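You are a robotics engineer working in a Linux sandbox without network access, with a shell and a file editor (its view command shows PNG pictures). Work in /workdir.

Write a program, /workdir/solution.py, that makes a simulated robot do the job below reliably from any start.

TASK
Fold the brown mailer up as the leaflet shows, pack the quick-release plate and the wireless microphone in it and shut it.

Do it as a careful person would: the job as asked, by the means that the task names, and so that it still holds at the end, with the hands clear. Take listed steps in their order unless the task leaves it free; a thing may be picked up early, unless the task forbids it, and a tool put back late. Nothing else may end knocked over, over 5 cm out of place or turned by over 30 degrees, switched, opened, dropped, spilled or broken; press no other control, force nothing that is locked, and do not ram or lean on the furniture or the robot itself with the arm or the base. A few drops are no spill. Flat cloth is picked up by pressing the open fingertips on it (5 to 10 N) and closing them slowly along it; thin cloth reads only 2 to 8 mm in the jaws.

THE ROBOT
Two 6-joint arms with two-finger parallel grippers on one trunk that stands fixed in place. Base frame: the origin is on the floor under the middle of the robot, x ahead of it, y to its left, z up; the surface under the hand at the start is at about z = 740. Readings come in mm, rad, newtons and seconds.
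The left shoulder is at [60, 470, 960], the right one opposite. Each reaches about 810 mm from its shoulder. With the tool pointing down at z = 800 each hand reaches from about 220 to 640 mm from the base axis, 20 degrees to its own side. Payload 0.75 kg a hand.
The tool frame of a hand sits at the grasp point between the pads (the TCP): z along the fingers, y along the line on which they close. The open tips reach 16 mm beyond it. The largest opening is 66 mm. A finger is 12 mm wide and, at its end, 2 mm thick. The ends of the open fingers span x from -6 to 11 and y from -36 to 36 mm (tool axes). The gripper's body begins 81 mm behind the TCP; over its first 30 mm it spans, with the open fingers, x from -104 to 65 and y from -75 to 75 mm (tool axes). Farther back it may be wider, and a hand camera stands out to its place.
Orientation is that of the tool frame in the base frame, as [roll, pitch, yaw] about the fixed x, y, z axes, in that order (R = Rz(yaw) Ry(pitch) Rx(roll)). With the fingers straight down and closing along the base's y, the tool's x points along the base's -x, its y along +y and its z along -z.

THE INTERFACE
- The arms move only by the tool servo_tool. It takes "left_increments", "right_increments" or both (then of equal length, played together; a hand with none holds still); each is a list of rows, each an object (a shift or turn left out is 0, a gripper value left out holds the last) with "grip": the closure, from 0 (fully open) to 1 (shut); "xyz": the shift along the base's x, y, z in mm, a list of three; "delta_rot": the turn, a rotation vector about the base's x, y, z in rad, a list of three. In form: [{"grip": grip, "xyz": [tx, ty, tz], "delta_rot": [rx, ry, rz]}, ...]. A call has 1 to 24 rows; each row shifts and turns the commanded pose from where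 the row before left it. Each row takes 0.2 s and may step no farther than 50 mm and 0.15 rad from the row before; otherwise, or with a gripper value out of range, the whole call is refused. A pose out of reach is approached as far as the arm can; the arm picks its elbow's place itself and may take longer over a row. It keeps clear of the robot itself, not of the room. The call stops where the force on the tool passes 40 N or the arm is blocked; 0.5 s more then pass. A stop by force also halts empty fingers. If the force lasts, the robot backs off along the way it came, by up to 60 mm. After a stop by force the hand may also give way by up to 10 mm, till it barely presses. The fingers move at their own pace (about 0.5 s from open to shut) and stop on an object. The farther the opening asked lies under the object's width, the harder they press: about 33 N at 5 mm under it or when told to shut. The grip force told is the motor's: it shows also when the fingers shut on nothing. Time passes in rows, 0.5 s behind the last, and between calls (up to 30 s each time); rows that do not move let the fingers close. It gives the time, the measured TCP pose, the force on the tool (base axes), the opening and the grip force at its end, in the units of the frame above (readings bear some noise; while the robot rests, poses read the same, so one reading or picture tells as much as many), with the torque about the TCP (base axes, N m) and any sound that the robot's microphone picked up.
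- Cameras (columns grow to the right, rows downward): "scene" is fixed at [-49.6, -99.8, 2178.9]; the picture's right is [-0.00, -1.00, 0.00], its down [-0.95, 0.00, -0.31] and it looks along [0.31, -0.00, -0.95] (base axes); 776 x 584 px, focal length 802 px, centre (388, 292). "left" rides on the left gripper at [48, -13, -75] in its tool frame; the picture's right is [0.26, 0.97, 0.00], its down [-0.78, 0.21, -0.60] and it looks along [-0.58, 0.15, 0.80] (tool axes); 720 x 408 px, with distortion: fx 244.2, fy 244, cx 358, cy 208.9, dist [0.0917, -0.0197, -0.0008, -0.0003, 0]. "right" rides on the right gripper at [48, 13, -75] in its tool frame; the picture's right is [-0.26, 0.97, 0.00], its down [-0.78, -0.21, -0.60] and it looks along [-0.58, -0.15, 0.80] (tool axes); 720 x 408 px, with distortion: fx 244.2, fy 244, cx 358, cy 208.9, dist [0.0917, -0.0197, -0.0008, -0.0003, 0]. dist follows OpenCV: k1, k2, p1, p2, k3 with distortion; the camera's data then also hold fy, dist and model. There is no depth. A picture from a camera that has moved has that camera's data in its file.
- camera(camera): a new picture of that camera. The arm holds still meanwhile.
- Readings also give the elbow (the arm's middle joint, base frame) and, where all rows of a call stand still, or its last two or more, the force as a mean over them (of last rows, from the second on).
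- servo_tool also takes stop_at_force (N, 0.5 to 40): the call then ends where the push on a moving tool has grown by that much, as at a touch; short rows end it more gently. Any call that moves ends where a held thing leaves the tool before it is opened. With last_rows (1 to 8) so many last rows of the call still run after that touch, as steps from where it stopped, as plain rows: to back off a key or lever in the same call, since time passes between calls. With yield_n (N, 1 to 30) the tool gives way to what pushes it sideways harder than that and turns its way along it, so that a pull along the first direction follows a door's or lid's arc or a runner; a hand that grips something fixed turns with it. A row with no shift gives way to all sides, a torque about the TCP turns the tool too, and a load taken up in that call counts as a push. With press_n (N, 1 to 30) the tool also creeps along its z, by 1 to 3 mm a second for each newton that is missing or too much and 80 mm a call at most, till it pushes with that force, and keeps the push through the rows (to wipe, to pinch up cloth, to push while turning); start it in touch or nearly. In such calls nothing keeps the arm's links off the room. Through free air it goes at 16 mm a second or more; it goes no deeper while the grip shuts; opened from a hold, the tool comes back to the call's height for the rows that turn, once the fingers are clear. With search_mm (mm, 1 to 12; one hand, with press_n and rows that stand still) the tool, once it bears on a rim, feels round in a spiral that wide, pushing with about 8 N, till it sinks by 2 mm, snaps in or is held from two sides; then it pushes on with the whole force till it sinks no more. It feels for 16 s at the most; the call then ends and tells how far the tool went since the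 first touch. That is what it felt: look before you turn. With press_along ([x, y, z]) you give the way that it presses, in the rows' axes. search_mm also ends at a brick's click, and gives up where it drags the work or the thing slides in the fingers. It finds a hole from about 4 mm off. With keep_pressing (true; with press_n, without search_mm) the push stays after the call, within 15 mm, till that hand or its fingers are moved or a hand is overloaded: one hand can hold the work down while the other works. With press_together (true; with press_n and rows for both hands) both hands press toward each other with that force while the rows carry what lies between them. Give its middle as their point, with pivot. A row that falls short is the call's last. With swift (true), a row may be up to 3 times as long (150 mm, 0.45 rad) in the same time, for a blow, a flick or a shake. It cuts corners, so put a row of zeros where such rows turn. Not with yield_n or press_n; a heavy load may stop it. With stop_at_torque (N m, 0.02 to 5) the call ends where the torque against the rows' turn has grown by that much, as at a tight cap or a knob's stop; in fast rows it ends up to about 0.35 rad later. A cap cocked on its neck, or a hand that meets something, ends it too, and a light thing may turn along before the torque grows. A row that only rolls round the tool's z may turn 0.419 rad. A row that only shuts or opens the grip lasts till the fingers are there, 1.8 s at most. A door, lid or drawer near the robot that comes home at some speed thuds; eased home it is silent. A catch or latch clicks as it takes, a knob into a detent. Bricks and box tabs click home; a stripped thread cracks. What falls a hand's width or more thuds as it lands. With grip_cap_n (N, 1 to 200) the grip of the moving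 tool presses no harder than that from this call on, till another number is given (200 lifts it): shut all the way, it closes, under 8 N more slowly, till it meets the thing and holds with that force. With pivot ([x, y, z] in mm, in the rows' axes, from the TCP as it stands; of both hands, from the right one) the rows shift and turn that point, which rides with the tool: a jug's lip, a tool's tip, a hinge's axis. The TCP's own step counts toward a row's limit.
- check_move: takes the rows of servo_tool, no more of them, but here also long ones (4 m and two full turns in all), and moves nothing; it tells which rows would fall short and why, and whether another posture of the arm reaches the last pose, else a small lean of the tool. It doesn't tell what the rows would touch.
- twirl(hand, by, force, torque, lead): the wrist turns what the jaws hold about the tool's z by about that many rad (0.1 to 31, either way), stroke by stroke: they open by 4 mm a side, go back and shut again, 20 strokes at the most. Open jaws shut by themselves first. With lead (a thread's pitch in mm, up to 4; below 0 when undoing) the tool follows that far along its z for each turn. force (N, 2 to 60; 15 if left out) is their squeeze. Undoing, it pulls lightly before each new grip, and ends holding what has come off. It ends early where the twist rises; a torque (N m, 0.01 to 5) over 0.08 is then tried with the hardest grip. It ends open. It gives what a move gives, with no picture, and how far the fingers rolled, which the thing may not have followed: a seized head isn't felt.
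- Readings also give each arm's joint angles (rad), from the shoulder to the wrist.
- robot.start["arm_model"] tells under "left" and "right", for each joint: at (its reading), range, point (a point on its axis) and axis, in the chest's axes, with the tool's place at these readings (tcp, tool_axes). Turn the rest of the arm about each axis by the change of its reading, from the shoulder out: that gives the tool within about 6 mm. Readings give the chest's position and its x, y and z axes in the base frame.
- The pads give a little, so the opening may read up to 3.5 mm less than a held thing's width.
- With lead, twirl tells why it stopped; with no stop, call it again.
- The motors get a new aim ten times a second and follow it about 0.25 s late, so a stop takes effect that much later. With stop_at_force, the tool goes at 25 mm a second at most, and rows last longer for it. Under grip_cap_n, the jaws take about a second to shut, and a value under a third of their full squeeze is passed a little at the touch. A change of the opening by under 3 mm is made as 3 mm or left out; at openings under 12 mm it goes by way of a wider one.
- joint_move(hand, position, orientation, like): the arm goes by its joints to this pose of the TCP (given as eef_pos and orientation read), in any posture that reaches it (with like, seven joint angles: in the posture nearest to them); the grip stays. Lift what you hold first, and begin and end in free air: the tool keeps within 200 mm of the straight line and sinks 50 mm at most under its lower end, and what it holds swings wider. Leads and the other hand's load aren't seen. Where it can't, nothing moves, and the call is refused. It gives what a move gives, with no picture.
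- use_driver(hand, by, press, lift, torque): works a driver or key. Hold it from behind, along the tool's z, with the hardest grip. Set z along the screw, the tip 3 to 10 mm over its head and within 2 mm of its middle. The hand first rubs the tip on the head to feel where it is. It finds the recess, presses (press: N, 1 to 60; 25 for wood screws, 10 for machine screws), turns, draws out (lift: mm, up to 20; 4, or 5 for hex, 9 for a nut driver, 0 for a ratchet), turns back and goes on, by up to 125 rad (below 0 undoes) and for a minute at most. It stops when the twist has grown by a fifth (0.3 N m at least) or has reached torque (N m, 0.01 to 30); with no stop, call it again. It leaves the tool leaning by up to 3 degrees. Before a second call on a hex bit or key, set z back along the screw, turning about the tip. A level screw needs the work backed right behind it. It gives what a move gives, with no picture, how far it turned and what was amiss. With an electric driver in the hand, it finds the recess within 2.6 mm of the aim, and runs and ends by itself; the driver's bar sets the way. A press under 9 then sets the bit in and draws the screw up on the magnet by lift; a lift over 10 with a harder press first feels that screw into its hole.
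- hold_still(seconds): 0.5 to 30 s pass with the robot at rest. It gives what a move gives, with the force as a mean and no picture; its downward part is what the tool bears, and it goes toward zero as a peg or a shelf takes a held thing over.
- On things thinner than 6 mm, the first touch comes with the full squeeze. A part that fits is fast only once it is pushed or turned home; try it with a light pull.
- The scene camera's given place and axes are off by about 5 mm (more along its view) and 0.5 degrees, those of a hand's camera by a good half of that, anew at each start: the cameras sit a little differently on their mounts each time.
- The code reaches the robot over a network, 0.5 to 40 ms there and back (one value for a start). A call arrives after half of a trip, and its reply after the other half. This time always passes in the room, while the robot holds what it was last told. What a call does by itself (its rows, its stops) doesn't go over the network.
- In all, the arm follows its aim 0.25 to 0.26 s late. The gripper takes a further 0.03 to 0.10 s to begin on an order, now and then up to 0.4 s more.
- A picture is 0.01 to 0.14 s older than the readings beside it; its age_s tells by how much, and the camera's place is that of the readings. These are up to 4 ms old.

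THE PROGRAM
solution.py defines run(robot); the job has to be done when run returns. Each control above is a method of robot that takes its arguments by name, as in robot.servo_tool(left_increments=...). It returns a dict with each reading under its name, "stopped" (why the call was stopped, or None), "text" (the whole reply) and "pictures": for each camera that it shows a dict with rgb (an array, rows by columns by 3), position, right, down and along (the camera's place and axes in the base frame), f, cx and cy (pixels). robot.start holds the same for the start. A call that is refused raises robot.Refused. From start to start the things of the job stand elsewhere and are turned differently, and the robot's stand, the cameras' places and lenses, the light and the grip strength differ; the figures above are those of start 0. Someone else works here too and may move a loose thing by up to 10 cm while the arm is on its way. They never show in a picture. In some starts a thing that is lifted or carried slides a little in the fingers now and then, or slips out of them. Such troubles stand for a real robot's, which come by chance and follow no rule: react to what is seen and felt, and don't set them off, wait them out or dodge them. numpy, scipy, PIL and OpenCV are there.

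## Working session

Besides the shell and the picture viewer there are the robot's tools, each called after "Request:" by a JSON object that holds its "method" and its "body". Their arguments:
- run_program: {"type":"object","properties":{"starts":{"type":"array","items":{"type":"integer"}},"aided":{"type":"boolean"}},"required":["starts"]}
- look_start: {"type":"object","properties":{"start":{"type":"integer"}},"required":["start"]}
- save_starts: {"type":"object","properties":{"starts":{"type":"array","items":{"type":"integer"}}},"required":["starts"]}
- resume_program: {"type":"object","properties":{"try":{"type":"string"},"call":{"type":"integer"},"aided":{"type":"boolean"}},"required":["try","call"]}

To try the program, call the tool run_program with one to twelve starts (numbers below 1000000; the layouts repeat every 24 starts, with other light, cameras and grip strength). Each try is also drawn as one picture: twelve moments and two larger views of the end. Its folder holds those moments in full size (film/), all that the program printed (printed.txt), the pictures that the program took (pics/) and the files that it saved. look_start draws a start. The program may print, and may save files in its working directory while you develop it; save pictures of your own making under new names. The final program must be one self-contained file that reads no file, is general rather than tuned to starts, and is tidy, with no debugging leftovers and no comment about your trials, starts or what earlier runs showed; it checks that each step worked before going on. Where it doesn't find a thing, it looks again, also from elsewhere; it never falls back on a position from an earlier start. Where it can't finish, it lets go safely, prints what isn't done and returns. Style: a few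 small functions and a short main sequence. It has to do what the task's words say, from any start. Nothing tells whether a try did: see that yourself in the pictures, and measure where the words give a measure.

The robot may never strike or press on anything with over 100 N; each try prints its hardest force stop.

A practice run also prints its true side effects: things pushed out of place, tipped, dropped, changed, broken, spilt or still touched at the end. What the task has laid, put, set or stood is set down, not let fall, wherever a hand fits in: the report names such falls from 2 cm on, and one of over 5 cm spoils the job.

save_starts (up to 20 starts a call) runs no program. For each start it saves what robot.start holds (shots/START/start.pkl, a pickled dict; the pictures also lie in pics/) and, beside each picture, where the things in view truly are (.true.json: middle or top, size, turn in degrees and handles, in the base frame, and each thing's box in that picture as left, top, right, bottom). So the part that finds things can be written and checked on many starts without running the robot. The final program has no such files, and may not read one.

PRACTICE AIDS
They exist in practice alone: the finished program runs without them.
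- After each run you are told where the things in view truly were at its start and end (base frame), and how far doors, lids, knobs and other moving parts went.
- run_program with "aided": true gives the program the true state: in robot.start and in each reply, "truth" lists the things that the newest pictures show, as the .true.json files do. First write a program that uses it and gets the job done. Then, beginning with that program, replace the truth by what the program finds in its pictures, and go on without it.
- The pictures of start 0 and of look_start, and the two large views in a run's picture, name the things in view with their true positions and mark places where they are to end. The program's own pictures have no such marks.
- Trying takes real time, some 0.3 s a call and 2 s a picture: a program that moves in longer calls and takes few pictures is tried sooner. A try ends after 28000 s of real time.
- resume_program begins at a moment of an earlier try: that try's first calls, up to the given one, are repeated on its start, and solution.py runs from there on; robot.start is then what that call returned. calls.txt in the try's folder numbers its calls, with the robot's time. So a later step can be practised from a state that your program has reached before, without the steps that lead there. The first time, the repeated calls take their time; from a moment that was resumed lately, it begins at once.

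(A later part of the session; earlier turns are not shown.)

Request:
{"method": "run_program", "body": {"starts": [135,186,154,162,184,91,201,202,203,204,205,206], "aided": true}}

```text
start 135: the program ran to its end; ended at 997 s after 596 calls; force stops 0; side effects: none; picture: runs/085_start135/film.png
truly, at the start (base frame, mm): brown mailer middle [337.0, 22.0, 741.0], turned 162.0 degrees; quick-release plate middle [407.0, 220.0, 748.0], turned -65.0 degrees; brown mailer inside top [335.0, 18.0, 743.0], turned 162.0 degrees; wireless microphone middle [481.0, -379.0, 749.0], turned -29.0 degrees; brown mailer left lid wing middle [384.0, -189.0, 741.0], turned to 0.0 degrees (shut 90.0, open 0.0); brown mailer left back ear middle [425.0, -103.0, 741.0], turned to 0.0 degrees (shut 90.0, open 0.0); brown mailer lid middle [279.0, -154.0, 741.0], turned to -0.0 degrees (shut 90.0, open 0.0); brown mailer tuck flap middle [252.0, -237.0, 741.0], turned to -0.0 degrees (shut 90.0, open 0.0); brown mailer back wall middle [308.0, -67.0, 741.0], turned to -0.0 degrees (shut 90.0, open 0.0); brown mailer left outer wall middle [460.0, -19.0, 741.0], turned to 0.0 degrees (shut 90.0, open 0.0); brown mailer left wall top middle [493.0, -29.0, 741.0], turned to 0.0 degrees (shut 90.0, open 0.0); brown mailer left inner wall middle [526.0, -40.0, 741.0], turned to 0.0 degrees (shut 90.0, open 0.0); brown mailer right outer wall middle [213.0, 62.0, 741.0], turned to 0.0 degrees (shut 90.0, open 0.0); brown mailer right front ear middle [249.0, 147.0, 741.0], turned to -0.0 degrees (shut 90.0, open 0.0); brown mailer front wall middle [366.0, 110.0, 741.0], turned to 0.0 degrees (shut 90.0, open 0.0); brown mailer right wall top middle [180.0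, 73.0, 741.0], turned to 0.0 degrees (shut 90.0, open 0.0)
truly, at the end (base frame, mm): brown mailer left wall top middle [366.0, 98.0, 805.0], turned to 79.4 degrees (shut 90.0, open 0.0); brown mailer right wall top middle [361.0, -92.0, 805.0], turned to 80.7 degrees (shut 90.0, open 0.0); brown mailer left outer wall middle [366.0, 102.0, 773.0], turned to 89.7 degrees (shut 90.0, open 0.0); brown mailer left inner wall middle [366.0, 95.0, 775.0], turned to 99.8 degrees (shut 90.0, open 0.0); brown mailer right outer wall middle [361.0, -95.0, 773.0], turned to 89.6 degrees (shut 90.0, open 0.0); brown mailer left lid wing middle [367.0, 91.0, 779.0], turned to 89.1 degrees (shut 90.0, open 0.0); brown mailer right inner wall middle [361.0, -88.0, 775.0], turned to 98.5 degrees (shut 90.0, open 0.0); brown mailer right lid wing middle [362.0, -84.0, 779.0], turned to 89.1 degrees (shut 90.0, open 0.0); brown mailer lid middle [364.0, 3.0, 802.0], turned to 91.5 degrees (shut 90.0, open 0.0); brown mailer front wall middle [302.0, 5.0, 773.0], turned to 89.3 degrees (shut 90.0, open 0.0); brown mailer tuck flap middle [305.0, 5.0, 772.0], turned to 88.1 degrees (shut 90.0, open 0.0); brown mailer back wall middle [425.0, 2.0, 773.0], turned to 90.7 degrees (shut 90.0, open 0.0); leaflet middle [717.0, -389.0, 873.0], turned -89.0 degrees
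truly, parts that move: brown mailer left lid wing turns from 90 (shut) to 0 (open) degrees: 0 at the start, -0.4 to 105.7 on the way, 89.1 at the end; brown mailer left back ear turns from 90 (shut) to 0 (open) degrees: 0 at the start, -16.6 to 164.5 on the way, 89.6 at the end; brown mailer lid turns from 90 (shut) to 0 (open) degrees: -0 at the start, -2 to 91.5 on the way, 91.5 at the end; brown mailer tuck flap turns from 90 (shut) to 0 (open) degrees: -0 at the start, -0 to 118.9 on the way, 88.1 at the end; brown mailer back wall turns from 90 (shut) to 0 (open) degrees: -0 at the start, -0.3 to 138.1 on the way, 90.7 at the end; brown mailer left outer wall turns from 90 (shut) to 0 (open) degrees: 0 at the start, -0.4 to 90.4 on the way, 89.7 at the end; brown mailer left wall top turns from 90 (shut) to 0 (open) degrees: 0 at the start, 0 to 98.2 on the way, 79.4 at the end; brown mailer left inner wall turns from 90 (shut) to 0 (open) degrees: 0 at the start, 0 to 108.6 on the way, 99.8 at the end

start 186: the program ran to its end; ended at 969 s after 573 calls; force stops 0; side effects: none; picture: runs/085_start186/film.png
truly, at the start (base frame, mm): brown mailer middle [362.0, -87.0, 741.0], turned -71.0 degrees; quick-release plate middle [555.0, 177.0, 748.0], turned -87.0 degrees; brown mailer inside top [366.0, -86.0, 743.0], turned -71.0 degrees; wireless microphone middle [568.0, -228.0, 749.0], turned 86.0 degrees; brown mailer left back ear middle [410.0, 58.0, 741.0], turned to 0.0 degrees (shut 90.0, open 0.0); brown mailer left inner wall middle [299.0, 102.0, 741.0], turned to 0.0 degrees (shut 90.0, open 0.0); brown mailer left wall top middle [309.0, 69.0, 741.0], turned to 0.0 degrees (shut 90.0, open 0.0); brown mailer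 left outer wall middle [321.0, 36.0, 741.0], turned to 0.0 degrees (shut 90.0, open 0.0); brown mailer left lid wing middle [503.0, 77.0, 741.0], turned to 0.0 degrees (shut 90.0, open 0.0); brown mailer left front ear middle [236.0, 0.0, 741.0], turned to -0.0 degrees (shut 90.0, open 0.0); brown mailer back wall middle [450.0, -57.0, 741.0], turned to -0.0 degrees (shut 90.0, open 0.0); brown mailer right outer wall middle [403.0, -210.0, 741.0], turned to 0.0 degrees (shut 90.0, open 0.0); brown mailer right front ear middle [314.0, -232.0, 741.0], turned to -0.0 degrees (shut 90.0, open 0.0); brown mailer right wall top middle [415.0, -243.0, 741.0], turned to 0.0 degrees (shut 90.0, open 0.0); brown mailer lid middle [537.0, -28.0, 741.0], turned to -0.0 degrees (shut 90.0, open 0.0); brown mailer right inner wall middle [426.0, -276.0, 741.0], turned to 0.0 degrees (shut 90.0, open 0.0)
truly, at the end (base frame, mm): brown mailer left wall top middle [360.0, 95.0, 805.0], turned to 79.5 degrees (shut 90.0, open 0.0); brown mailer right wall top middle [355.0, -95.0, 805.0], turned to 80.4 degrees (shut 90.0, open 0.0); brown mailer left outer wall middle [360.0, 99.0, 773.0], turned to 89.7 degrees (shut 90.0, open 0.0); brown mailer right outer wall middle [355.0, -98.0, 773.0], turned to 89.6 degrees (shut 90.0, open 0.0); brown mailer left inner wall middle [360.0, 91.0, 775.0], turned to 99.8 degrees (shut 90.0, open 0.0); brown mailer right inner wall middle [355.0, -91.0, 775.0], turned to 98.8 degrees (shut 90.0, open 0.0); brown mailer left lid wing middle [360.0, 87.0, 779.0], turned to 89.1 degrees (shut 90.0, open 0.0); brown mailer right lid wing middle [356.0, -87.0, 779.0], turned to 89.1 degrees (shut 90.0, open 0.0); brown mailer lid middle [358.0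, 0.0, 802.0], turned to 91.1 degrees (shut 90.0, open 0.0); brown mailer front wall middle [296.0, 2.0, 773.0], turned to 89.2 degrees (shut 90.0, open 0.0); brown mailer tuck flap middle [299.0, 1.0, 772.0], turned to 88.5 degrees (shut 90.0, open 0.0); brown mailer back wall middle [418.0, -1.0, 773.0], turned to 91.1 degrees (shut 90.0, open 0.0)
truly, parts that move: brown mailer left back ear turns from 90 (shut) to 0 (open) degrees: 0 at the start, -17 to 165.8 on the way, 89.6 at the end; brown mailer left inner wall turns from 90 (shut) to 0 (open) degrees: 0 at the start, 0 to 108.9 on the way, 99.8 at the end; brown mailer left wall top turns from 90 (shut) to 0 (open) degrees: 0 at the start, 0 to 98.9 on the way, 79.5 at the end; brown mailer left outer wall turns from 90 (shut) to 0 (open) degrees: 0 at the start, -0.2 to 90.4 on the way, 89.7 at the end; brown mailer left lid wing turns from 90 (shut) to 0 (open) degrees: 0 at the start, 0 to 108.9 on the way, 89.1 at the end; brown mailer left front ear turns from 90 (shut) to 0 (open) degrees: -0 at the start, -16.2 to 170.9 on the way, 89.6 at the end; brown mailer back wall turns from 90 (shut) to 0 (open) degrees: -0 at the start, -0.1 to 139.1 on the way, 91.1 at the end; brown mailer right outer wall turns from 90 (shut) to 0 (open) degrees: 0 at the start, -0.3 to 97.3 on the way, 89.6 at the end

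start 154: the program ran to its end; ended at 1088 s after 668 calls; force stops 0; side effects: none; picture: runs/085_start154/film.png
truly, at the start (base frame, mm): brown mailer middle [388.0, 63.0, 741.0], turned 155.0 degrees; quick-release plate middle [549.0, 282.0, 748.0], turned -150.0 degrees; brown mailer inside top [386.0, 59.0, 743.0], turned 155.0 degrees; wireless microphone middle [430.0, -253.0, 749.0], turned -131.0 degrees; brown mailer left lid wing middle [409.0, -152.0, 741.0], turned to 0.0 degrees (shut 90.0, open 0.0); brown mailer lid middle [310.0, -104.0, 741.0], turned to -0.0 degrees (shut 90.0, open 0.0); brown mailer left back ear middle [460.0, -72.0, 741.0], turned to 0.0 degrees (shut 90.0, open 0.0); brown mailer tuck flap middle [272.0, -183.0, 741.0], turned to -0.0 degrees (shut 90.0, open 0.0); brown mailer front wall middle [427.0, 147.0, 741.0], turned to 0.0 degrees (shut 90.0, open 0.0); brown mailer right front ear middle [316.0, 198.0, 741.0], turned to -0.0 degrees (shut 90.0, open 0.0); brown mailer back wall middle [348.0, -21.0, 741.0], turned to -0.0 degrees (shut 90.0, open 0.0); brown mailer left outer wall middle [506.0, 8.0, 741.0], turned to 0.0 degrees (shut 90.0, open 0.0); brown mailer right lid wing middle [209.0, -58.0, 741.0], turned to 0.0 degrees (shut 90.0, open 0.0); brown mailer left wall top middle [537.0, -7.0, 741.0], turned to 0.0 degrees (shut 90.0, open 0.0); brown mailer left front ear middle [538.0, 94.0, 741.0], turned to -0.0 degrees (shut 90.0, open 0.0); brown mailer left inner wall middle [568.0, -21.0, 741.0], turned to 0.0 degrees (shut 90.0, open 0.0)
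truly, at the end (base frame, mm): brown mailer right wall top middle [357.0, -96.0, 805.0], turned to 78.7 degrees (shut 90.0, open 0.0); brown mailer left wall top middle [360.0, 94.0, 805.0], turned to 80.1 degrees (shut 90.0, open 0.0); brown mailer right outer wall middle [357.0, -99.0, 773.0], turned to 89.7 degrees (shut 90.0, open 0.0); brown mailer left outer wall middle [360.0, 98.0, 773.0], turned to 89.6 degrees (shut 90.0, open 0.0); brown mailer right inner wall middle [357.0, -92.0, 775.0], turned to 100.5 degrees (shut 90.0, open 0.0); brown mailer left inner wall middle [359.0, 91.0, 775.0], turned to 99.2 degrees (shut 90.0, open 0.0); brown mailer left lid wing middle [360.0, 87.0, 779.0], turned to 89.1 degrees (shut 90.0, open 0.0); brown mailer lid middle [359.0, -1.0, 802.0], turned to 91.5 degrees (shut 90.0, open 0.0); leaflet middle [695.0, -419.0, 873.0], turned -89.0 degrees; brown mailer front wall middle [296.0, 0.0, 773.0], turned to 89.3 degrees (shut 90.0, open 0.0); brown mailer back wall middle [419.0, -2.0, 773.0], turned to 90.7 degrees (shut 90.0, open 0.0)
truly, parts that move: brown mailer left lid wing turns from 90 (shut) to 0 (open) degrees: 0 at the start, -0.2 to 109 on the way, 89.1 at the end; brown mailer lid turns from 90 (shut) to 0 (open) degrees: -0 at the start, -1.6 to 91.5 on the way, 91.5 at the end; brown mailer left back ear turns from 90 (shut) to 0 (open) degrees: 0 at the start, -17.4 to 165.2 on the way, 89.5 at the end; brown mailer tuck flap turns from 90 (shut) to 0 (open) degrees: -0 at the start, -0 to 116.7 on the way, 88.1 at the end; brown mailer front wall turns from 90 (shut) to 0 (open) degrees: 0 at the start, -0.7 to 139.2 on the way, 89.3 at the end; brown mailer right front ear turns from 90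 (shut) to 0 (open) degrees: -0 at the start, -16.2 to 172 on the way, 89.6 at the end; brown mailer back wall turns from 90 (shut) to 0 (open) degrees: -0 at the start, -0.4 to 139.1 on the way, 90.7 at the end; brown mailer left outer wall turns from 90 (shut) to 0 (open) degrees: 0 at the start, -0.3 to 90.4 on the way, 89.6 at the end
Backing off: the microphone is not where it should be

start 162: the program ran to its end; ended at 951 s after 578 calls; force stops 0; side effects: none; picture: runs/085_start162/film.png
truly, at the start (base frame, mm): brown mailer middle [362.0, -87.0, 741.0], turned -71.0 degrees; quick-release plate middle [555.0, 177.0, 748.0], turned -87.0 degrees; brown mailer inside top [366.0, -86.0, 743.0], turned -71.0 degrees; wireless microphone middle [568.0, -228.0, 749.0], turned 86.0 degrees; brown mailer right inner wall middle [426.0, -276.0, 741.0], turned to 0.0 degrees (shut 90.0, open 0.0); brown mailer right wall top middle [415.0, -243.0, 741.0], turned to 0.0 degrees (shut 90.0, open 0.0); brown mailer right outer wall middle [403.0, -210.0, 741.0], turned to 0.0 degrees (shut 90.0, open 0.0); brown mailer left wall top middle [309.0, 69.0, 741.0], turned to 0.0 degrees (shut 90.0, open 0.0); brown mailer left inner wall middle [299.0, 102.0, 741.0], turned to 0.0 degrees (shut 90.0, open 0.0); brown mailer left outer wall middle [321.0, 36.0, 741.0], turned to 0.0 degrees (shut 90.0, open 0.0); brown mailer right back ear middle [488.0, -174.0, 741.0], turned to 0.0 degrees (shut 90.0, open 0.0); brown mailer left back ear middle [410.0, 58.0, 741.0], turned to 0.0 degrees (shut 90.0, open 0.0); brown mailer right front ear middle [314.0, -232.0, 741.0], turned to -0.0 degrees (shut 90.0, open 0.0); brown mailer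 left front ear middle [236.0, 0.0, 741.0], turned to -0.0 degrees (shut 90.0, open 0.0); brown mailer left lid wing middle [503.0, 77.0, 741.0], turned to 0.0 degrees (shut 90.0, open 0.0); brown mailer right lid wing middle [573.0, -132.0, 741.0], turned to 0.0 degrees (shut 90.0, open 0.0)
truly, at the end (base frame, mm): brown mailer right wall top middle [360.0, -105.0, 805.0], turned to 80.8 degrees (shut 90.0, open 0.0); brown mailer right outer wall middle [360.0, -109.0, 773.0], turned to 89.6 degrees (shut 90.0, open 0.0); brown mailer right inner wall middle [360.0, -102.0, 775.0], turned to 98.4 degrees (shut 90.0, open 0.0); brown mailer right lid wing middle [360.0, -98.0, 779.0], turned to 89.1 degrees (shut 90.0, open 0.0); brown mailer left wall top middle [354.0, 85.0, 805.0], turned to 80.5 degrees (shut 90.0, open 0.0); brown mailer left outer wall middle [354.0, 88.0, 773.0], turned to 89.6 degrees (shut 90.0, open 0.0); brown mailer left inner wall middle [354.0, 81.0, 775.0], turned to 98.8 degrees (shut 90.0, open 0.0); brown mailer left lid wing middle [355.0, 77.0, 779.0], turned to 89.1 degrees (shut 90.0, open 0.0); brown mailer lid middle [358.0, -10.0, 802.0], turned to 91.5 degrees (shut 90.0, open 0.0); brown mailer front wall middle [295.0, -12.0, 773.0], turned to 89.2 degrees (shut 90.0, open 0.0); brown mailer tuck flap middle [298.0, -12.0, 772.0], turned to 88.1 degrees (shut 90.0, open 0.0); brown mailer back wall middle [418.0, -8.0, 773.0], turned to 90.7 degrees (shut 90.0, open 0.0)
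truly, parts that move: brown mailer right inner wall turns from 90 (shut) to 0 (open) degrees: 0 at the start, 0 to 105.8 on the way, 98.4 at the end; brown mailer right wall top turns from 90 (shut) to 0 (open) degrees: 0 at the start, 0 to 98.7 on the way, 80.8 at the end; brown mailer right outer wall turns from 90 (shut) to 0 (open) degrees: 0 at the start, -0.1 to 94.9 on the way, 89.6 at the end; brown mailer left wall top turns from 90 (shut) to 0 (open) degrees: 0 at the start, 0 to 98.2 on the way, 80.5 at the end; brown mailer left inner wall turns from 90 (shut) to 0 (open) degrees: 0 at the start, 0 to 108.8 on the way, 98.8 at the end; brown mailer left outer wall turns from 90 (shut) to 0 (open) degrees: 0 at the start, -0.1 to 90.4 on the way, 89.6 at the end; brown mailer right back ear turns from 90 (shut) to 0 (open) degrees: 0 at the start, -17.4 to 167 on the way, 89.6 at the end; brown mailer left back ear turns from 90 (shut) to 0 (open) degrees: 0 at the start, -17 to 164.2 on the way, 89.5 at the end

start 184: the program ran to its end; ended at 1011 s after 629 calls; force stops 0; side effects: none; picture: runs/085_start184/film.png
truly, at the start (base frame, mm): brown mailer middle [349.0, 15.0, 741.0], turned -63.0 degrees; quick-release plate middle [568.0, 308.0, 748.0], turned -68.0 degrees; brown mailer inside top [353.0, 17.0, 743.0], turned -63.0 degrees; wireless microphone middle [546.0, -235.0, 749.0], turned -74.0 degrees; brown mailer left back ear middle [376.0, 166.0, 741.0], turned to 0.0 degrees (shut 90.0, open 0.0); brown mailer left lid wing middle [465.0, 197.0, 741.0], turned to 0.0 degrees (shut 90.0, open 0.0); brown mailer left wall top middle [275.0, 163.0, 741.0], turned to 0.0 degrees (shut 90.0, open 0.0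); brown mailer left outer wall middle [291.0, 132.0, 741.0], turned to 0.0 degrees (shut 90.0, open 0.0); brown mailer left inner wall middle [260.0, 193.0, 741.0], turned to 0.0 degrees (shut 90.0, open 0.0); brown mailer lid middle [514.0, 98.0, 741.0], turned to -0.0 degrees (shut 90.0, open 0.0); brown mailer back wall middle [432.0, 57.0, 741.0], turned to -0.0 degrees (shut 90.0, open 0.0); brown mailer right front ear middle [322.0, -135.0, 741.0], turned to -0.0 degrees (shut 90.0, open 0.0); brown mailer front wall middle [266.0, -26.0, 741.0], turned to 0.0 degrees (shut 90.0, open 0.0); brown mailer tuck flap middle [592.0, 138.0, 741.0], turned to -0.0 degrees (shut 90.0, open 0.0); brown mailer right outer wall middle [407.0, -101.0, 741.0], turned to 0.0 degrees (shut 90.0, open 0.0); brown mailer right wall top middle [423.0, -132.0, 741.0], turned to 0.0 degrees (shut 90.0, open 0.0)
truly, at the end (base frame, mm): brown mailer left wall top middle [361.0, 97.0, 805.0], turned to 79.5 degrees (shut 90.0, open 0.0); brown mailer left outer wall middle [361.0, 100.0, 773.0], turned to 89.7 degrees (shut 90.0, open 0.0); brown mailer right wall top middle [362.0, -93.0, 805.0], turned to 79.0 degrees (shut 90.0, open 0.0); brown mailer left inner wall middle [361.0, 93.0, 775.0], turned to 99.8 degrees (shut 90.0, open 0.0); brown mailer right outer wall middle [362.0, -97.0, 773.0], turned to 89.7 degrees (shut 90.0, open 0.0); brown mailer left lid wing middle [362.0, 89.0, 779.0], turned to 89.1 degrees (shut 90.0, open 0.0); brown mailer right inner wall middle [362.0, -90.0, 775.0], turned to 100.2 degrees (shut 90.0, open 0.0); brown mailer lid middle [362.0, 2.0, 802.0], turned to 91.3 degrees (shut 90.0, open 0.0); brown mailer front wall middle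 [300.0, 2.0, 773.0], turned to 89.2 degrees (shut 90.0, open 0.0); brown mailer back wall middle [422.0, 2.0, 773.0], turned to 90.9 degrees (shut 90.0, open 0.0)
truly, parts that move: brown mailer left back ear turns from 90 (shut) to 0 (open) degrees: 0 at the start, -16.9 to 166.8 on the way, 89.6 at the end; brown mailer left lid wing turns from 90 (shut) to 0 (open) degrees: 0 at the start, 0 to 107.2 on the way, 89.1 at the end; brown mailer left wall top turns from 90 (shut) to 0 (open) degrees: 0 at the start, 0 to 98.2 on the way, 79.5 at the end; brown mailer left outer wall turns from 90 (shut) to 0 (open) degrees: 0 at the start, -0.1 to 90.4 on the way, 89.7 at the end; brown mailer left inner wall turns from 90 (shut) to 0 (open) degrees: 0 at the start, 0 to 110.4 on the way, 99.8 at the end; brown mailer lid turns from 90 (shut) to 0 (open) degrees: -0 at the start, -1 to 91.3 on the way, 91.3 at the end; brown mailer back wall turns from 90 (shut) to 0 (open) degrees: -0 at the start, -0.3 to 138.3 on the way, 90.9 at the end; brown mailer right front ear turns from 90 (shut) to 0 (open) degrees: -0 at the start, -16.7 to 172 on the way, 89.6 at the end
Backing off: a finger has landed on the quick-release plate

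start 91: the program ran to its end; ended at 1041 s after 633 calls; force stops 0; side effects: none; picture: runs/085_start91/film.png
truly, at the start (base frame, mm): brown mailer middle [411.0, -49.0, 741.0], turned 138.0 degrees; quick-release plate middle [476.0, 329.0, 748.0], turned 112.0 degrees; brown mailer inside top [409.0, -52.0, 743.0], turned 138.0 degrees; wireless microphone middle [406.0, -409.0, 749.0], turned 137.0 degrees; brown mailer right front ear middle [383.0, 101.0, 741.0], turned to -0.0 degrees (shut 90.0, open 0.0); brown mailer right wall top middle [290.0, 62.0, 741.0], turned to 0.0 degrees (shut 90.0, open 0.0); brown mailer right inner wall middle [264.0, 85.0, 741.0], turned to 0.0 degrees (shut 90.0, open 0.0); brown mailer left lid wing middle [368.0, -261.0, 741.0], turned to 0.0 degrees (shut 90.0, open 0.0); brown mailer right outer wall middle [315.0, 38.0, 741.0], turned to 0.0 degrees (shut 90.0, open 0.0); brown mailer left back ear middle [440.0, -199.0, 741.0], turned to 0.0 degrees (shut 90.0, open 0.0); brown mailer lid middle [287.0, -186.0, 741.0], turned to -0.0 degrees (shut 90.0, open 0.0); brown mailer back wall middle [349.0, -118.0, 741.0], turned to -0.0 degrees (shut 90.0, open 0.0); brown mailer right back ear middle [259.0, -34.0, 741.0], turned to 0.0 degrees (shut 90.0, open 0.0); brown mailer front wall middle [474.0, 19.0, 741.0], turned to 0.0 degrees (shut 90.0, open 0.0); brown mailer tuck flap middle [228.0, -250.0, 741.0], turned to -0.0 degrees (shut 90.0, open 0.0); brown mailer left outer wall middle [507.0, -137.0, 741.0], turned to 0.0 degrees (shut 90.0, open 0.0)
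truly, at the end (base frame, mm): brown mailer left wall top middle [357.0, 97.0, 805.0], turned to 80.1 degrees (shut 90.0, open 0.0); brown mailer left outer wall middle [357.0, 100.0, 773.0], turned to 89.6 degrees (shut 90.0, open 0.0); brown mailer right wall top middle [370.0, -93.0, 805.0], turned to 78.8 degrees (shut 90.0, open 0.0); brown mailer left inner wall middle [358.0, 93.0, 775.0], turned to 99.2 degrees (shut 90.0, open 0.0); brown mailer right outer wall middle [370.0, -96.0, 773.0], turned to 89.7 degrees (shut 90.0, open 0.0); brown mailer left lid wing middle [359.0, 89.0, 779.0], turned to 89.1 degrees (shut 90.0, open 0.0); brown mailer right inner wall middle [369.0, -89.0, 775.0], turned to 100.5 degrees (shut 90.0, open 0.0); brown mailer lid middle [364.0, 2.0, 802.0], turned to 91.5 degrees (shut 90.0, open 0.0); brown mailer front wall middle [302.0, -2.0, 773.0], turned to 89.3 degrees (shut 90.0, open 0.0); brown mailer tuck flap middle [305.0, -2.0, 772.0], turned to 88.1 degrees (shut 90.0, open 0.0); brown mailer back wall middle [424.0, 6.0, 773.0], turned to 90.7 degrees (shut 90.0, open 0.0); leaflet middle [764.0, -387.0, 873.0], turned -89.0 degrees
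truly, parts that move: brown mailer right front ear turns from 90 (shut) to 0 (open) degrees: -0 at the start, -16.2 to 172 on the way, 89.6 at the end; brown mailer right wall top turns from 90 (shut) to 0 (open) degrees: 0 at the start, 0 to 89 on the way, 78.8 at the end; brown mailer right inner wall turns from 90 (shut) to 0 (open) degrees: 0 at the start, 0 to 109.3 on the way, 100.5 at the end; brown mailer left lid wing turns from 90 (shut) to 0 (open) degrees: 0 at the start, 0 to 106.2 on the way, 89.1 at the end; brown mailer right outer wall turns from 90 (shut) to 0 (open) degrees: 0 at the start, -0.1 to 97.2 on the way, 89.7 at the end; brown mailer left back ear turns from 90 (shut) to 0 (open) degrees: 0 at the start, -17.3 to 164.9 on the way, 89.6 at the end; brown mailer lid turns from 90 (shut) to 0 (open) degrees: -0 at the start, -2.8 to 91.5 on the way, 91.5 at the end; brown mailer back wall turns from 90 (shut) to 0 (open) degrees: -0 at the start, -0.2 to 138 on the way, 90.7 at the end

start 201: the program ran to its end; ended at 973 s after 572 calls; force stops 0; side effects: none; picture: runs/085_start201/film.png
truly, at the start (base frame, mm): brown mailer middle [364.0, -14.0, 741.0], turned -54.0 degrees; quick-release plate middle [484.0, 354.0, 748.0], turned -145.0 degrees; brown mailer inside top [367.0, -12.0, 743.0], turned -54.0 degrees; wireless microphone middle [557.0, -250.0, 749.0], turned -14.0 degrees; brown mailer left lid wing middle [450.0, 184.0, 741.0], turned to 0.0 degrees (shut 90.0, open 0.0); brown mailer left back ear middle [367.0, 139.0, 741.0], turned to 0.0 degrees (shut 90.0, open 0.0); brown mailer lid middle [514.0, 93.0, 741.0], turned to -0.0 degrees (shut 90.0, open 0.0); brown mailer tuck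 flap middle [585.0, 145.0, 741.0], turned to -0.0 degrees (shut 90.0, open 0.0); brown mailer back wall middle [439.0, 40.0, 741.0], turned to -0.0 degrees (shut 90.0, open 0.0); brown mailer left wall top middle [268.0, 120.0, 741.0], turned to 0.0 degrees (shut 90.0, open 0.0); brown mailer left outer wall middle [288.0, 92.0, 741.0], turned to 0.0 degrees (shut 90.0, open 0.0); brown mailer left inner wall middle [248.0, 148.0, 741.0], turned to 0.0 degrees (shut 90.0, open 0.0); brown mailer right lid wing middle [579.0, 4.0, 741.0], turned to 0.0 degrees (shut 90.0, open 0.0); brown mailer left front ear middle [218.0, 32.0, 741.0], turned to -0.0 degrees (shut 90.0, open 0.0); brown mailer right back ear middle [510.0, -60.0, 741.0], turned to 0.0 degrees (shut 90.0, open 0.0); brown mailer front wall middle [288.0, -68.0, 741.0], turned to 0.0 degrees (shut 90.0, open 0.0)
truly, at the end (base frame, mm): brown mailer right wall top middle [360.0, -97.0, 805.0], turned to 80.4 degrees (shut 90.0, open 0.0); brown mailer left wall top middle [359.0, 93.0, 805.0], turned to 79.7 degrees (shut 90.0, open 0.0); brown mailer right outer wall middle [360.0, -101.0, 773.0], turned to 89.6 degrees (shut 90.0, open 0.0); brown mailer left outer wall middle [359.0, 96.0, 773.0], turned to 89.6 degrees (shut 90.0, open 0.0); brown mailer right inner wall middle [360.0, -94.0, 775.0], turned to 98.9 degrees (shut 90.0, open 0.0); brown mailer left inner wall middle [359.0, 89.0, 775.0], turned to 99.6 degrees (shut 90.0, open 0.0); brown mailer left lid wing middle [359.0, 85.0, 779.0], turned to 89.1 degrees (shut 90.0, open 0.0); brown mailer lid middle [360.0, -2.0, 802.0], turned to 91.5 degrees (shut 90.0, open 0.0); brown mailer front wall middle [297.0, -2.0, 773.0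], turned to 89.3 degrees (shut 90.0, open 0.0); brown mailer tuck flap middle [301.0, -2.0, 772.0], turned to 88.1 degrees (shut 90.0, open 0.0); brown mailer back wall middle [420.0, -2.0, 773.0], turned to 90.7 degrees (shut 90.0, open 0.0); leaflet middle [770.0, -340.0, 873.0], turned -101.0 degrees
truly, parts that move: brown mailer left lid wing turns from 90 (shut) to 0 (open) degrees: 0 at the start, -0.2 to 108.3 on the way, 89.1 at the end; brown mailer left back ear turns from 90 (shut) to 0 (open) degrees: 0 at the start, -17 to 164.1 on the way, 89.6 at the end; brown mailer lid turns from 90 (shut) to 0 (open) degrees: -0 at the start, -2.1 to 91.5 on the way, 91.5 at the end; brown mailer tuck flap turns from 90 (shut) to 0 (open) degrees: -0 at the start, -0 to 118.1 on the way, 88.1 at the end; brown mailer back wall turns from 90 (shut) to 0 (open) degrees: -0 at the start, -0.3 to 139 on the way, 90.7 at the end; brown mailer left wall top turns from 90 (shut) to 0 (open) degrees: 0 at the start, 0 to 99.2 on the way, 79.7 at the end; brown mailer left outer wall turns from 90 (shut) to 0 (open) degrees: 0 at the start, -0.2 to 90.4 on the way, 89.6 at the end; brown mailer left inner wall turns from 90 (shut) to 0 (open) degrees: 0 at the start, 0 to 108.6 on the way, 99.6 at the end

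start 202: the program ran to its end; ended at 972 s after 598 calls; force stops 0; side effects: none; picture: runs/085_start202/film.png
truly, at the start (base frame, mm): brown mailer middle [388.0, 63.0, 741.0], turned 155.0 degrees; quick-release plate middle [549.0, 282.0, 748.0], turned -150.0 degrees; brown mailer inside top [386.0, 60.0, 743.0], turned 155.0 degrees; wireless microphone middle [430.0, -252.0, 749.0], turned -131.0 degrees; brown mailer lid middle [310.0, -104.0, 741.0], turned to -0.0 degrees (shut 90.0, open 0.0); brown mailer left lid wing middle [409.0, -152.0, 741.0], turned to 0.0 degrees (shut 90.0, open 0.0); brown mailer tuck flap middle [272.0, -183.0, 741.0], turned to -0.0 degrees (shut 90.0, open 0.0); brown mailer back wall middle [348.0, -21.0, 741.0], turned to -0.0 degrees (shut 90.0, open 0.0); brown mailer front wall middle [427.0, 147.0, 741.0], turned to 0.0 degrees (shut 90.0, open 0.0); brown mailer right front ear middle [316.0, 198.0, 741.0], turned to -0.0 degrees (shut 90.0, open 0.0); brown mailer left back ear middle [460.0, -72.0, 741.0], turned to 0.0 degrees (shut 90.0, open 0.0); brown mailer right lid wing middle [209.0, -58.0, 741.0], turned to 0.0 degrees (shut 90.0, open 0.0); brown mailer right back ear middle [238.0, 32.0, 741.0], turned to 0.0 degrees (shut 90.0, open 0.0); brown mailer left front ear middle [538.0, 94.0, 741.0], turned to -0.0 degrees (shut 90.0, open 0.0); brown mailer right outer wall middle [270.0, 118.0, 741.0], turned to 0.0 degrees (shut 90.0, open 0.0); brown mailer left outer wall middle [506.0, 8.0, 741.0], turned to 0.0 degrees (shut 90.0, open 0.0)
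truly, at the end (base frame, mm): brown mailer left wall top middle [357.0, 97.0, 805.0], turned to 81.3 degrees (shut 90.0, open 0.0); brown mailer right wall top middle [357.0, -94.0, 805.0], turned to 81.2 degrees (shut 90.0, open 0.0); brown mailer left outer wall middle [357.0, 100.0, 773.0], turned to 89.6 degrees (shut 90.0, open 0.0); brown mailer right outer wall middle [357.0, -97.0, 773.0], turned to 89.6 degrees (shut 90.0, open 0.0); brown mailer left inner wall middle [357.0, 93.0, 775.0], turned to 98.0 degrees (shut 90.0, open 0.0); brown mailer left lid wing middle [357.0, 89.0, 779.0], turned to 89.1 degrees (shut 90.0, open 0.0); brown mailer right inner wall middle [357.0, -90.0, 775.0], turned to 98.1 degrees (shut 90.0, open 0.0); brown mailer lid middle [358.0, 1.0, 802.0], turned to 91.3 degrees (shut 90.0, open 0.0); leaflet middle [695.0, -419.0, 873.0], turned -89.0 degrees; brown mailer front wall middle [295.0, 1.0, 773.0], turned to 89.2 degrees (shut 90.0, open 0.0); brown mailer back wall middle [418.0, 2.0, 773.0], turned to 90.9 degrees (shut 90.0, open 0.0)
truly, parts that move: brown mailer lid turns from 90 (shut) to 0 (open) degrees: -0 at the start, -1.2 to 91.3 on the way, 91.3 at the end; brown mailer left lid wing turns from 90 (shut) to 0 (open) degrees: 0 at the start, 0 to 107.8 on the way, 89.1 at the end; brown mailer tuck flap turns from 90 (shut) to 0 (open) degrees: -0 at the start, -0 to 117.1 on the way, 88.3 at the end; brown mailer back wall turns from 90 (shut) to 0 (open) degrees: -0 at the start, -0.3 to 138.7 on the way, 90.9 at the end; brown mailer front wall turns from 90 (shut) to 0 (open) degrees: 0 at the start, -0.6 to 138.5 on the way, 89.2 at the end; brown mailer right front ear turns from 90 (shut)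 to 0 (open) degrees: -0 at the start, -16.4 to 171.7 on the way, 89.5 at the end; brown mailer left back ear turns from 90 (shut) to 0 (open) degrees: 0 at the start, -16.7 to 167.6 on the way, 89.6 at the end; brown mailer right lid wing turns from 90 (shut) to 0 (open) degrees: 0 at the start, 0 to 108.1 on the way, 89.1 at the end

start 203: the program ran to its end; ended at 996 s after 620 calls; force stops 0; side effects: none; picture: runs/085_start203/film.png
truly, at the start (base frame, mm): brown mailer middle [341.0, -64.0, 741.0], turned -73.0 degrees; quick-release plate middle [533.0, 253.0, 748.0], turned -167.0 degrees; brown mailer inside top [345.0, -63.0, 743.0], turned -73.0 degrees; wireless microphone middle [552.0, -287.0, 749.0], turned -95.0 degrees; brown mailer right inner wall middle [400.0, -255.0, 741.0], turned to 0.0 degrees (shut 90.0, open 0.0); brown mailer right wall top middle [390.0, -222.0, 741.0], turned to 0.0 degrees (shut 90.0, open 0.0); brown mailer right outer wall middle [380.0, -189.0, 741.0], turned to 0.0 degrees (shut 90.0, open 0.0); brown mailer right front ear middle [290.0, -209.0, 741.0], turned to -0.0 degrees (shut 90.0, open 0.0); brown mailer right back ear middle [465.0, -154.0, 741.0], turned to 0.0 degrees (shut 90.0, open 0.0); brown mailer left inner wall middle [281.0, 126.0, 741.0], turned to 0.0 degrees (shut 90.0, open 0.0); brown mailer left wall top middle [291.0, 93.0, 741.0], turned to 0.0 degrees (shut 90.0, open 0.0); brown mailer left outer wall middle [302.0, 60.0, 741.0], turned to 0.0 degrees (shut 90.0, open 0.0); brown mailer left back ear middle [392.0, 80.0, 741.0], turned to 0.0 degrees (shut 90.0, open 0.0); brown mailer left front ear middle [217.0, 25.0, 741.0], turned to -0.0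 degrees (shut 90.0, open 0.0); brown mailer left lid wing middle [485.0, 96.0, 741.0], turned to 0.0 degrees (shut 90.0, open 0.0); brown mailer right lid wing middle [551.0, -114.0, 741.0], turned to 0.0 degrees (shut 90.0, open 0.0)
truly, at the end (base frame, mm): brown mailer right wall top middle [353.0, -97.0, 805.0], turned to 79.9 degrees (shut 90.0, open 0.0); brown mailer left wall top middle [361.0, 93.0, 805.0], turned to 80.8 degrees (shut 90.0, open 0.0); brown mailer right outer wall middle [353.0, -100.0, 773.0], turned to 89.6 degrees (shut 90.0, open 0.0); brown mailer left outer wall middle [361.0, 97.0, 773.0], turned to 89.6 degrees (shut 90.0, open 0.0); brown mailer right inner wall middle [354.0, -93.0, 775.0], turned to 99.3 degrees (shut 90.0, open 0.0); brown mailer right lid wing middle [354.0, -89.0, 779.0], turned to 89.1 degrees (shut 90.0, open 0.0); brown mailer left inner wall middle [361.0, 89.0, 775.0], turned to 98.5 degrees (shut 90.0, open 0.0); brown mailer left lid wing middle [361.0, 85.0, 779.0], turned to 89.1 degrees (shut 90.0, open 0.0); brown mailer lid middle [358.0, -2.0, 802.0], turned to 91.4 degrees (shut 90.0, open 0.0); brown mailer tuck flap middle [299.0, 0.0, 772.0], turned to 88.2 degrees (shut 90.0, open 0.0); brown mailer front wall middle [295.0, 1.0, 773.0], turned to 89.3 degrees (shut 90.0, open 0.0); brown mailer back wall middle [418.0, -4.0, 773.0], turned to 90.8 degrees (shut 90.0, open 0.0)
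truly, parts that move: brown mailer right inner wall turns from 90 (shut) to 0 (open) degrees: 0 at the start, 0 to 110 on the way, 99.3 at the end; brown mailer right wall top turns from 90 (shut) to 0 (open) degrees: 0 at the start, 0 to 95 on the way, 79.9 at the end; brown mailer right outer wall turns from 90 (shut) to 0 (open) degrees: 0 at the start, -0.1 to 95.9 on the way, 89.6 at the end; brown mailer right front ear turns from 90 (shut) to 0 (open) degrees: -0 at the start, -16.3 to 171.2 on the way, 89.6 at the end; brown mailer right back ear turns from 90 (shut) to 0 (open) degrees: 0 at the start, -17.5 to 164 on the way, 89.6 at the end; brown mailer left inner wall turns from 90 (shut) to 0 (open) degrees: 0 at the start, 0 to 110 on the way, 98.5 at the end; brown mailer left wall top turns from 90 (shut) to 0 (open) degrees: 0 at the start, -0.1 to 98.2 on the way, 80.8 at the end; brown mailer left outer wall turns from 90 (shut) to 0 (open) degrees: 0 at the start, -0.1 to 90.4 on the way, 89.6 at the end
Backing off: the item is not in the fingers

start 204: the program ran to its end; ended at 901 s after 557 calls; force stops 0; side effects: none; picture: runs/085_start204/film.png
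truly, at the start (base frame, mm): brown mailer middle [286.0, 16.0, 741.0], turned -82.0 degrees; quick-release plate middle [406.0, 306.0, 748.0], turned 59.0 degrees; brown mailer inside top [290.0, 17.0, 743.0], turned -82.0 degrees; wireless microphone middle [340.0, -258.0, 749.0], turned 23.0 degrees; brown mailer left lid wing middle [453.0, 153.0, 741.0], turned to 0.0 degrees (shut 90.0, open 0.0); brown mailer left back ear middle [359.0, 151.0, 741.0], turned to 0.0 degrees (shut 90.0, open 0.0); brown mailer left inner wall middle [257.0, 213.0, 741.0], turned to 0.0 degrees (shut 90.0, open 0.0); brown mailer right outer wall middle [305.0, -113.0, 741.0], turned to 0.0 degrees (shut 90.0, open 0.0); brown mailer left wall top middle [262.0, 179.0, 741.0], turned to 0.0 degrees (shut 90.0, open 0.0); brown mailer right wall top middle [310.0, -147.0, 741.0], turned to 0.0 degrees (shut 90.0, open 0.0); brown mailer right front ear middle [213.0, -119.0, 741.0], turned to -0.0 degrees (shut 90.0, open 0.0); brown mailer right inner wall middle [315.0, -181.0, 741.0], turned to 0.0 degrees (shut 90.0, open 0.0); brown mailer left outer wall middle [267.0, 145.0, 741.0], turned to 0.0 degrees (shut 90.0, open 0.0); brown mailer right back ear middle [395.0, -92.0, 741.0], turned to 0.0 degrees (shut 90.0, open 0.0); brown mailer lid middle [469.0, 43.0, 741.0], turned to -0.0 degrees (shut 90.0, open 0.0); brown mailer front wall middle [194.0, 2.0, 741.0], turned to 0.0 degrees (shut 90.0, open 0.0)
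truly, at the end (base frame, mm): brown mailer left wall top middle [362.0, 94.0, 805.0], turned to 80.3 degrees (shut 90.0, open 0.0); brown mailer right wall top middle [363.0, -96.0, 805.0], turned to 81.0 degrees (shut 90.0, open 0.0); brown mailer left outer wall middle [362.0, 98.0, 773.0], turned to 89.6 degrees (shut 90.0, open 0.0); brown mailer right outer wall middle [363.0, -99.0, 773.0], turned to 89.6 degrees (shut 90.0, open 0.0); brown mailer left inner wall middle [362.0, 91.0, 775.0], turned to 98.9 degrees (shut 90.0, open 0.0); brown mailer left lid wing middle [362.0, 87.0, 779.0], turned to 89.1 degrees (shut 90.0, open 0.0); brown mailer right inner wall middle [363.0, -92.0, 775.0], turned to 98.3 degrees (shut 90.0, open 0.0); brown mailer right lid wing middle [363.0, -88.0, 779.0], turned to 89.1 degrees (shut 90.0, open 0.0); brown mailer lid middle [363.0, -1.0, 802.0], turned to 91.4 degrees (shut 90.0, open 0.0); brown mailer front wall middle [300.0, -1.0, 773.0], turned to 89.3 degrees (shut 90.0, open 0.0); brown mailer tuck flap middle [304.0, -1.0, 772.0], turned to 88.1 degrees (shut 90.0, open 0.0); leaflet middle [709.0, -401.0, 873.0], turned -92.0 degrees; brown mailer back wall middle [423.0, 0.0, 773.0], turned to 90.8 degrees (shut 90.0, open 0.0)
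truly, parts that move: brown mailer left lid wing turns from 90 (shut) to 0 (open) degrees: 0 at the start, 0 to 103.6 on the way, 89.1 at the end; brown mailer left back ear turns from 90 (shut) to 0 (open) degrees: 0 at the start, -16.7 to 163.6 on the way, 89.5 at the end; brown mailer left inner wall turns from 90 (shut) to 0 (open) degrees: 0 at the start, 0 to 110.4 on the way, 98.9 at the end; brown mailer right outer wall turns from 90 (shut) to 0 (open) degrees: 0 at the start, -0.1 to 97.2 on the way, 89.6 at the end; brown mailer left wall top turns from 90 (shut) to 0 (open) degrees: 0 at the start, 0 to 98.2 on the way, 80.3 at the end; brown mailer right wall top turns from 90 (shut) to 0 (open) degrees: 0 at the start, 0 to 97.2 on the way, 81 at the end; brown mailer right front ear turns from 90 (shut) to 0 (open) degrees: -0 at the start, -16.6 to 169.9 on the way, 89.5 at the end; brown mailer right inner wall turns from 90 (shut) to 0 (open) degrees: 0 at the start, 0 to 109.4 on the way, 98.3 at the end

start 205: the program ran to its end; ended at 952 s after 597 calls; force stops 0; side effects: none; picture: runs/085_start205/film.png
truly, at the start (base frame, mm): brown mailer middle [287.0, -17.0, 741.0], turned -85.0 degrees; quick-release plate middle [507.0, 217.0, 748.0], turned 1.0 degrees; brown mailer inside top [291.0, -17.0, 743.0], turned -85.0 degrees; wireless microphone middle [451.0, -298.0, 749.0], turned 132.0 degrees; brown mailer right inner wall middle [305.0, -215.0, 741.0], turned to 0.0 degrees (shut 90.0, open 0.0); brown mailer right wall top middle [302.0, -181.0, 741.0], turned to 0.0 degrees (shut 90.0, open 0.0); brown mailer right back ear middle [389.0, -131.0, 741.0], turned to 0.0 degrees (shut 90.0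, open 0.0); brown mailer right outer wall middle [298.0, -146.0, 741.0], turned to 0.0 degrees (shut 90.0, open 0.0); brown mailer right lid wing middle [481.0, -110.0, 741.0], turned to 0.0 degrees (shut 90.0, open 0.0); brown mailer right front ear middle [206.0, -147.0, 741.0], turned to -0.0 degrees (shut 90.0, open 0.0); brown mailer back wall middle [380.0, -9.0, 741.0], turned to -0.0 degrees (shut 90.0, open 0.0); brown mailer lid middle [470.0, 0.0, 741.0], turned to -0.0 degrees (shut 90.0, open 0.0); brown mailer front wall middle [194.0, -25.0, 741.0], turned to 0.0 degrees (shut 90.0, open 0.0); folded teal t-shirt middle [328.0, 1009.0, 771.0], turned -89.0 degrees; brown mailer tuck flap middle [558.0, 8.0, 741.0], turned to -0.0 degrees (shut 90.0, open 0.0); leaflet middle [742.0, -335.0, 873.0], turned -100.0 degrees
truly, at the end (base frame, mm): brown mailer middle [352.0, -7.0, 741.0], turned -90.0 degrees; brown mailer right wall top middle [352.0, -102.0, 805.0], turned to 80.1 degrees (shut 90.0, open 0.0); brown mailer right outer wall middle [352.0, -105.0, 773.0], turned to 89.6 degrees (shut 90.0, open 0.0); brown mailer right inner wall middle [352.0, -98.0, 775.0], turned to 99.2 degrees (shut 90.0, open 0.0); brown mailer left wall top middle [353.0, 88.0, 805.0], turned to 79.9 degrees (shut 90.0, open 0.0); brown mailer left outer wall middle [353.0, 92.0, 773.0], turned to 89.6 degrees (shut 90.0, open 0.0); brown mailer left inner wall middle [353.0, 85.0, 775.0], turned to 99.4 degrees (shut 90.0, open 0.0); brown mailer left lid wing middle [353.0, 80.0, 779.0], turned to 89.1 degrees (shut 90.0, open 0.0); brown mailer lid middle [353.0, -7.0, 802.0], turned to 91.5 degrees (shut 90.0, open 0.0); brown mailer front wall middle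 [290.0, -7.0, 773.0], turned to 89.3 degrees (shut 90.0, open 0.0); brown mailer back wall middle [413.0, -7.0, 773.0], turned to 90.7 degrees (shut 90.0, open 0.0); leaflet middle [742.0, -335.0, 873.0], turned -100.0 degrees
truly, parts that move: brown mailer right inner wall turns from 90 (shut) to 0 (open) degrees: 0 at the start, 0 to 108.6 on the way, 99.2 at the end; brown mailer right wall top turns from 90 (shut) to 0 (open) degrees: 0 at the start, 0 to 97.3 on the way, 80.1 at the end; brown mailer right back ear turns from 90 (shut) to 0 (open) degrees: 0 at the start, -16.3 to 166.4 on the way, 89.6 at the end; brown mailer right outer wall turns from 90 (shut) to 0 (open) degrees: 0 at the start, -0.1 to 95.7 on the way, 89.6 at the end; brown mailer right lid wing turns from 90 (shut) to 0 (open) degrees: 0 at the start, 0 to 102.6 on the way, 89.1 at the end; brown mailer right front ear turns from 90 (shut) to 0 (open) degrees: -0 at the start, -16.9 to 168.1 on the way, 89.5 at the end; brown mailer back wall turns from 90 (shut) to 0 (open) degrees: -0 at the start, -0 to 137.6 on the way, 90.7 at the end; brown mailer lid turns from 90 (shut) to 0 (open) degrees: -0 at the start, -2.6 to 91.5 on the way, 91.5 at the end
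Backing off: the item is not in the fingers

start 206: the program ran to its end; ended at 1080 s after 680 calls; force stops 0; side effects: none; picture: runs/085_start206/film.png
truly, at the start (base frame, mm): brown mailer middle [396.0, -49.0, 741.0], turned 56.0 degrees; quick-release plate middle [394.0, 257.0, 748.0], turned 61.0 degrees; brown mailer inside top [393.0, -47.0, 743.0], turned 56.0 degrees; wireless microphone middle [299.0, -385.0, 749.0], turned -87.0 degrees; brown mailer left outer wall middle [323.0, -156.0, 741.0], turned to 0.0 degrees (shut 90.0, open 0.0); brown mailer left wall top middle [303.0, -185.0, 741.0], turned to 0.0 degrees (shut 90.0, open 0.0); brown mailer left inner wall middle [284.0, -213.0, 741.0], turned to 0.0 degrees (shut 90.0, open 0.0); brown mailer left back ear middle [252.0, -98.0, 741.0], turned to 0.0 degrees (shut 90.0, open 0.0); brown mailer left front ear middle [403.0, -202.0, 741.0], turned to -0.0 degrees (shut 90.0, open 0.0); brown mailer lid middle [244.0, 55.0, 741.0], turned to -0.0 degrees (shut 90.0, open 0.0); brown mailer back wall middle [319.0, 4.0, 741.0], turned to -0.0 degrees (shut 90.0, open 0.0); brown mailer right lid wing middle [306.0, 147.0, 741.0], turned to 0.0 degrees (shut 90.0, open 0.0); brown mailer front wall middle [473.0, -101.0, 741.0], turned to 0.0 degrees (shut 90.0, open 0.0); brown mailer right back ear middle [390.0, 104.0, 741.0], turned to 0.0 degrees (shut 90.0, open 0.0); brown mailer tuck flap middle [172.0, 105.0, 741.0], turned to -0.0 degrees (shut 90.0, open 0.0); brown mailer left lid wing middle [181.0, -35.0, 741.0], turned to 0.0 degrees (shut 90.0, open 0.0)
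truly, at the end (base frame, mm): brown mailer right wall top middle [353.0, -95.0, 805.0], turned to 79.5 degrees (shut 90.0, open 0.0); brown mailer left wall top middle [362.0, 95.0, 805.0], turned to 79.7 degrees (shut 90.0, open 0.0); brown mailer right outer wall middle [353.0, -98.0, 773.0], turned to 89.7 degrees (shut 90.0, open 0.0); brown mailer left outer wall middle [362.0, 98.0, 773.0], turned to 89.6 degrees (shut 90.0, open 0.0); brown mailer right inner wall middle [353.0, -91.0, 775.0], turned to 99.8 degrees (shut 90.0, open 0.0); brown mailer right lid wing middle [354.0, -87.0, 779.0], turned to 89.1 degrees (shut 90.0, open 0.0); brown mailer left inner wall middle [362.0, 91.0, 775.0], turned to 99.6 degrees (shut 90.0, open 0.0); brown mailer left lid wing middle [362.0, 87.0, 779.0], turned to 89.1 degrees (shut 90.0, open 0.0); leaflet middle [603.0, -458.0, 873.0], turned -86.0 degrees; brown mailer lid middle [358.0, 0.0, 802.0], turned to 91.3 degrees (shut 90.0, open 0.0); brown mailer front wall middle [295.0, 3.0, 773.0], turned to 89.2 degrees (shut 90.0, open 0.0); brown mailer back wall middle [418.0, -3.0, 773.0], turned to 90.9 degrees (shut 90.0, open 0.0)
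truly, parts that move: brown mailer left outer wall turns from 90 (shut) to 0 (open) degrees: 0 at the start, -0.1 to 90.4 on the way, 89.6 at the end; brown mailer left wall top turns from 90 (shut) to 0 (open) degrees: 0 at the start, 0 to 98.2 on the way, 79.7 at the end; brown mailer left inner wall turns from 90 (shut) to 0 (open) degrees: 0 at the start, 0 to 107.7 on the way, 99.6 at the end; brown mailer left back ear turns from 90 (shut) to 0 (open) degrees: 0 at the start, -16.6 to 164.7 on the way, 89.6 at the end; brown mailer left front ear turns from 90 (shut) to 0 (open) degrees: -0 at the start, -16.6 to 169.2 on the way, 89.6 at the end; brown mailer lid turns from 90 (shut) to 0 (open) degrees: -0 at the start, -0.8 to 91.3 on the way, 91.3 at the end; brown mailer back wall turns from 90 (shut) to 0 (open) degrees: -0 at the start, -0.3 to 138.8 on the way, 90.9 at the end; brown mailer right lid wing turns from 90 (shut) to 0 (open) degrees: 0 at the start, -0.4 to 103 on the way, 89.1 at the end
Backing off: a finger has landed on the microphone
```

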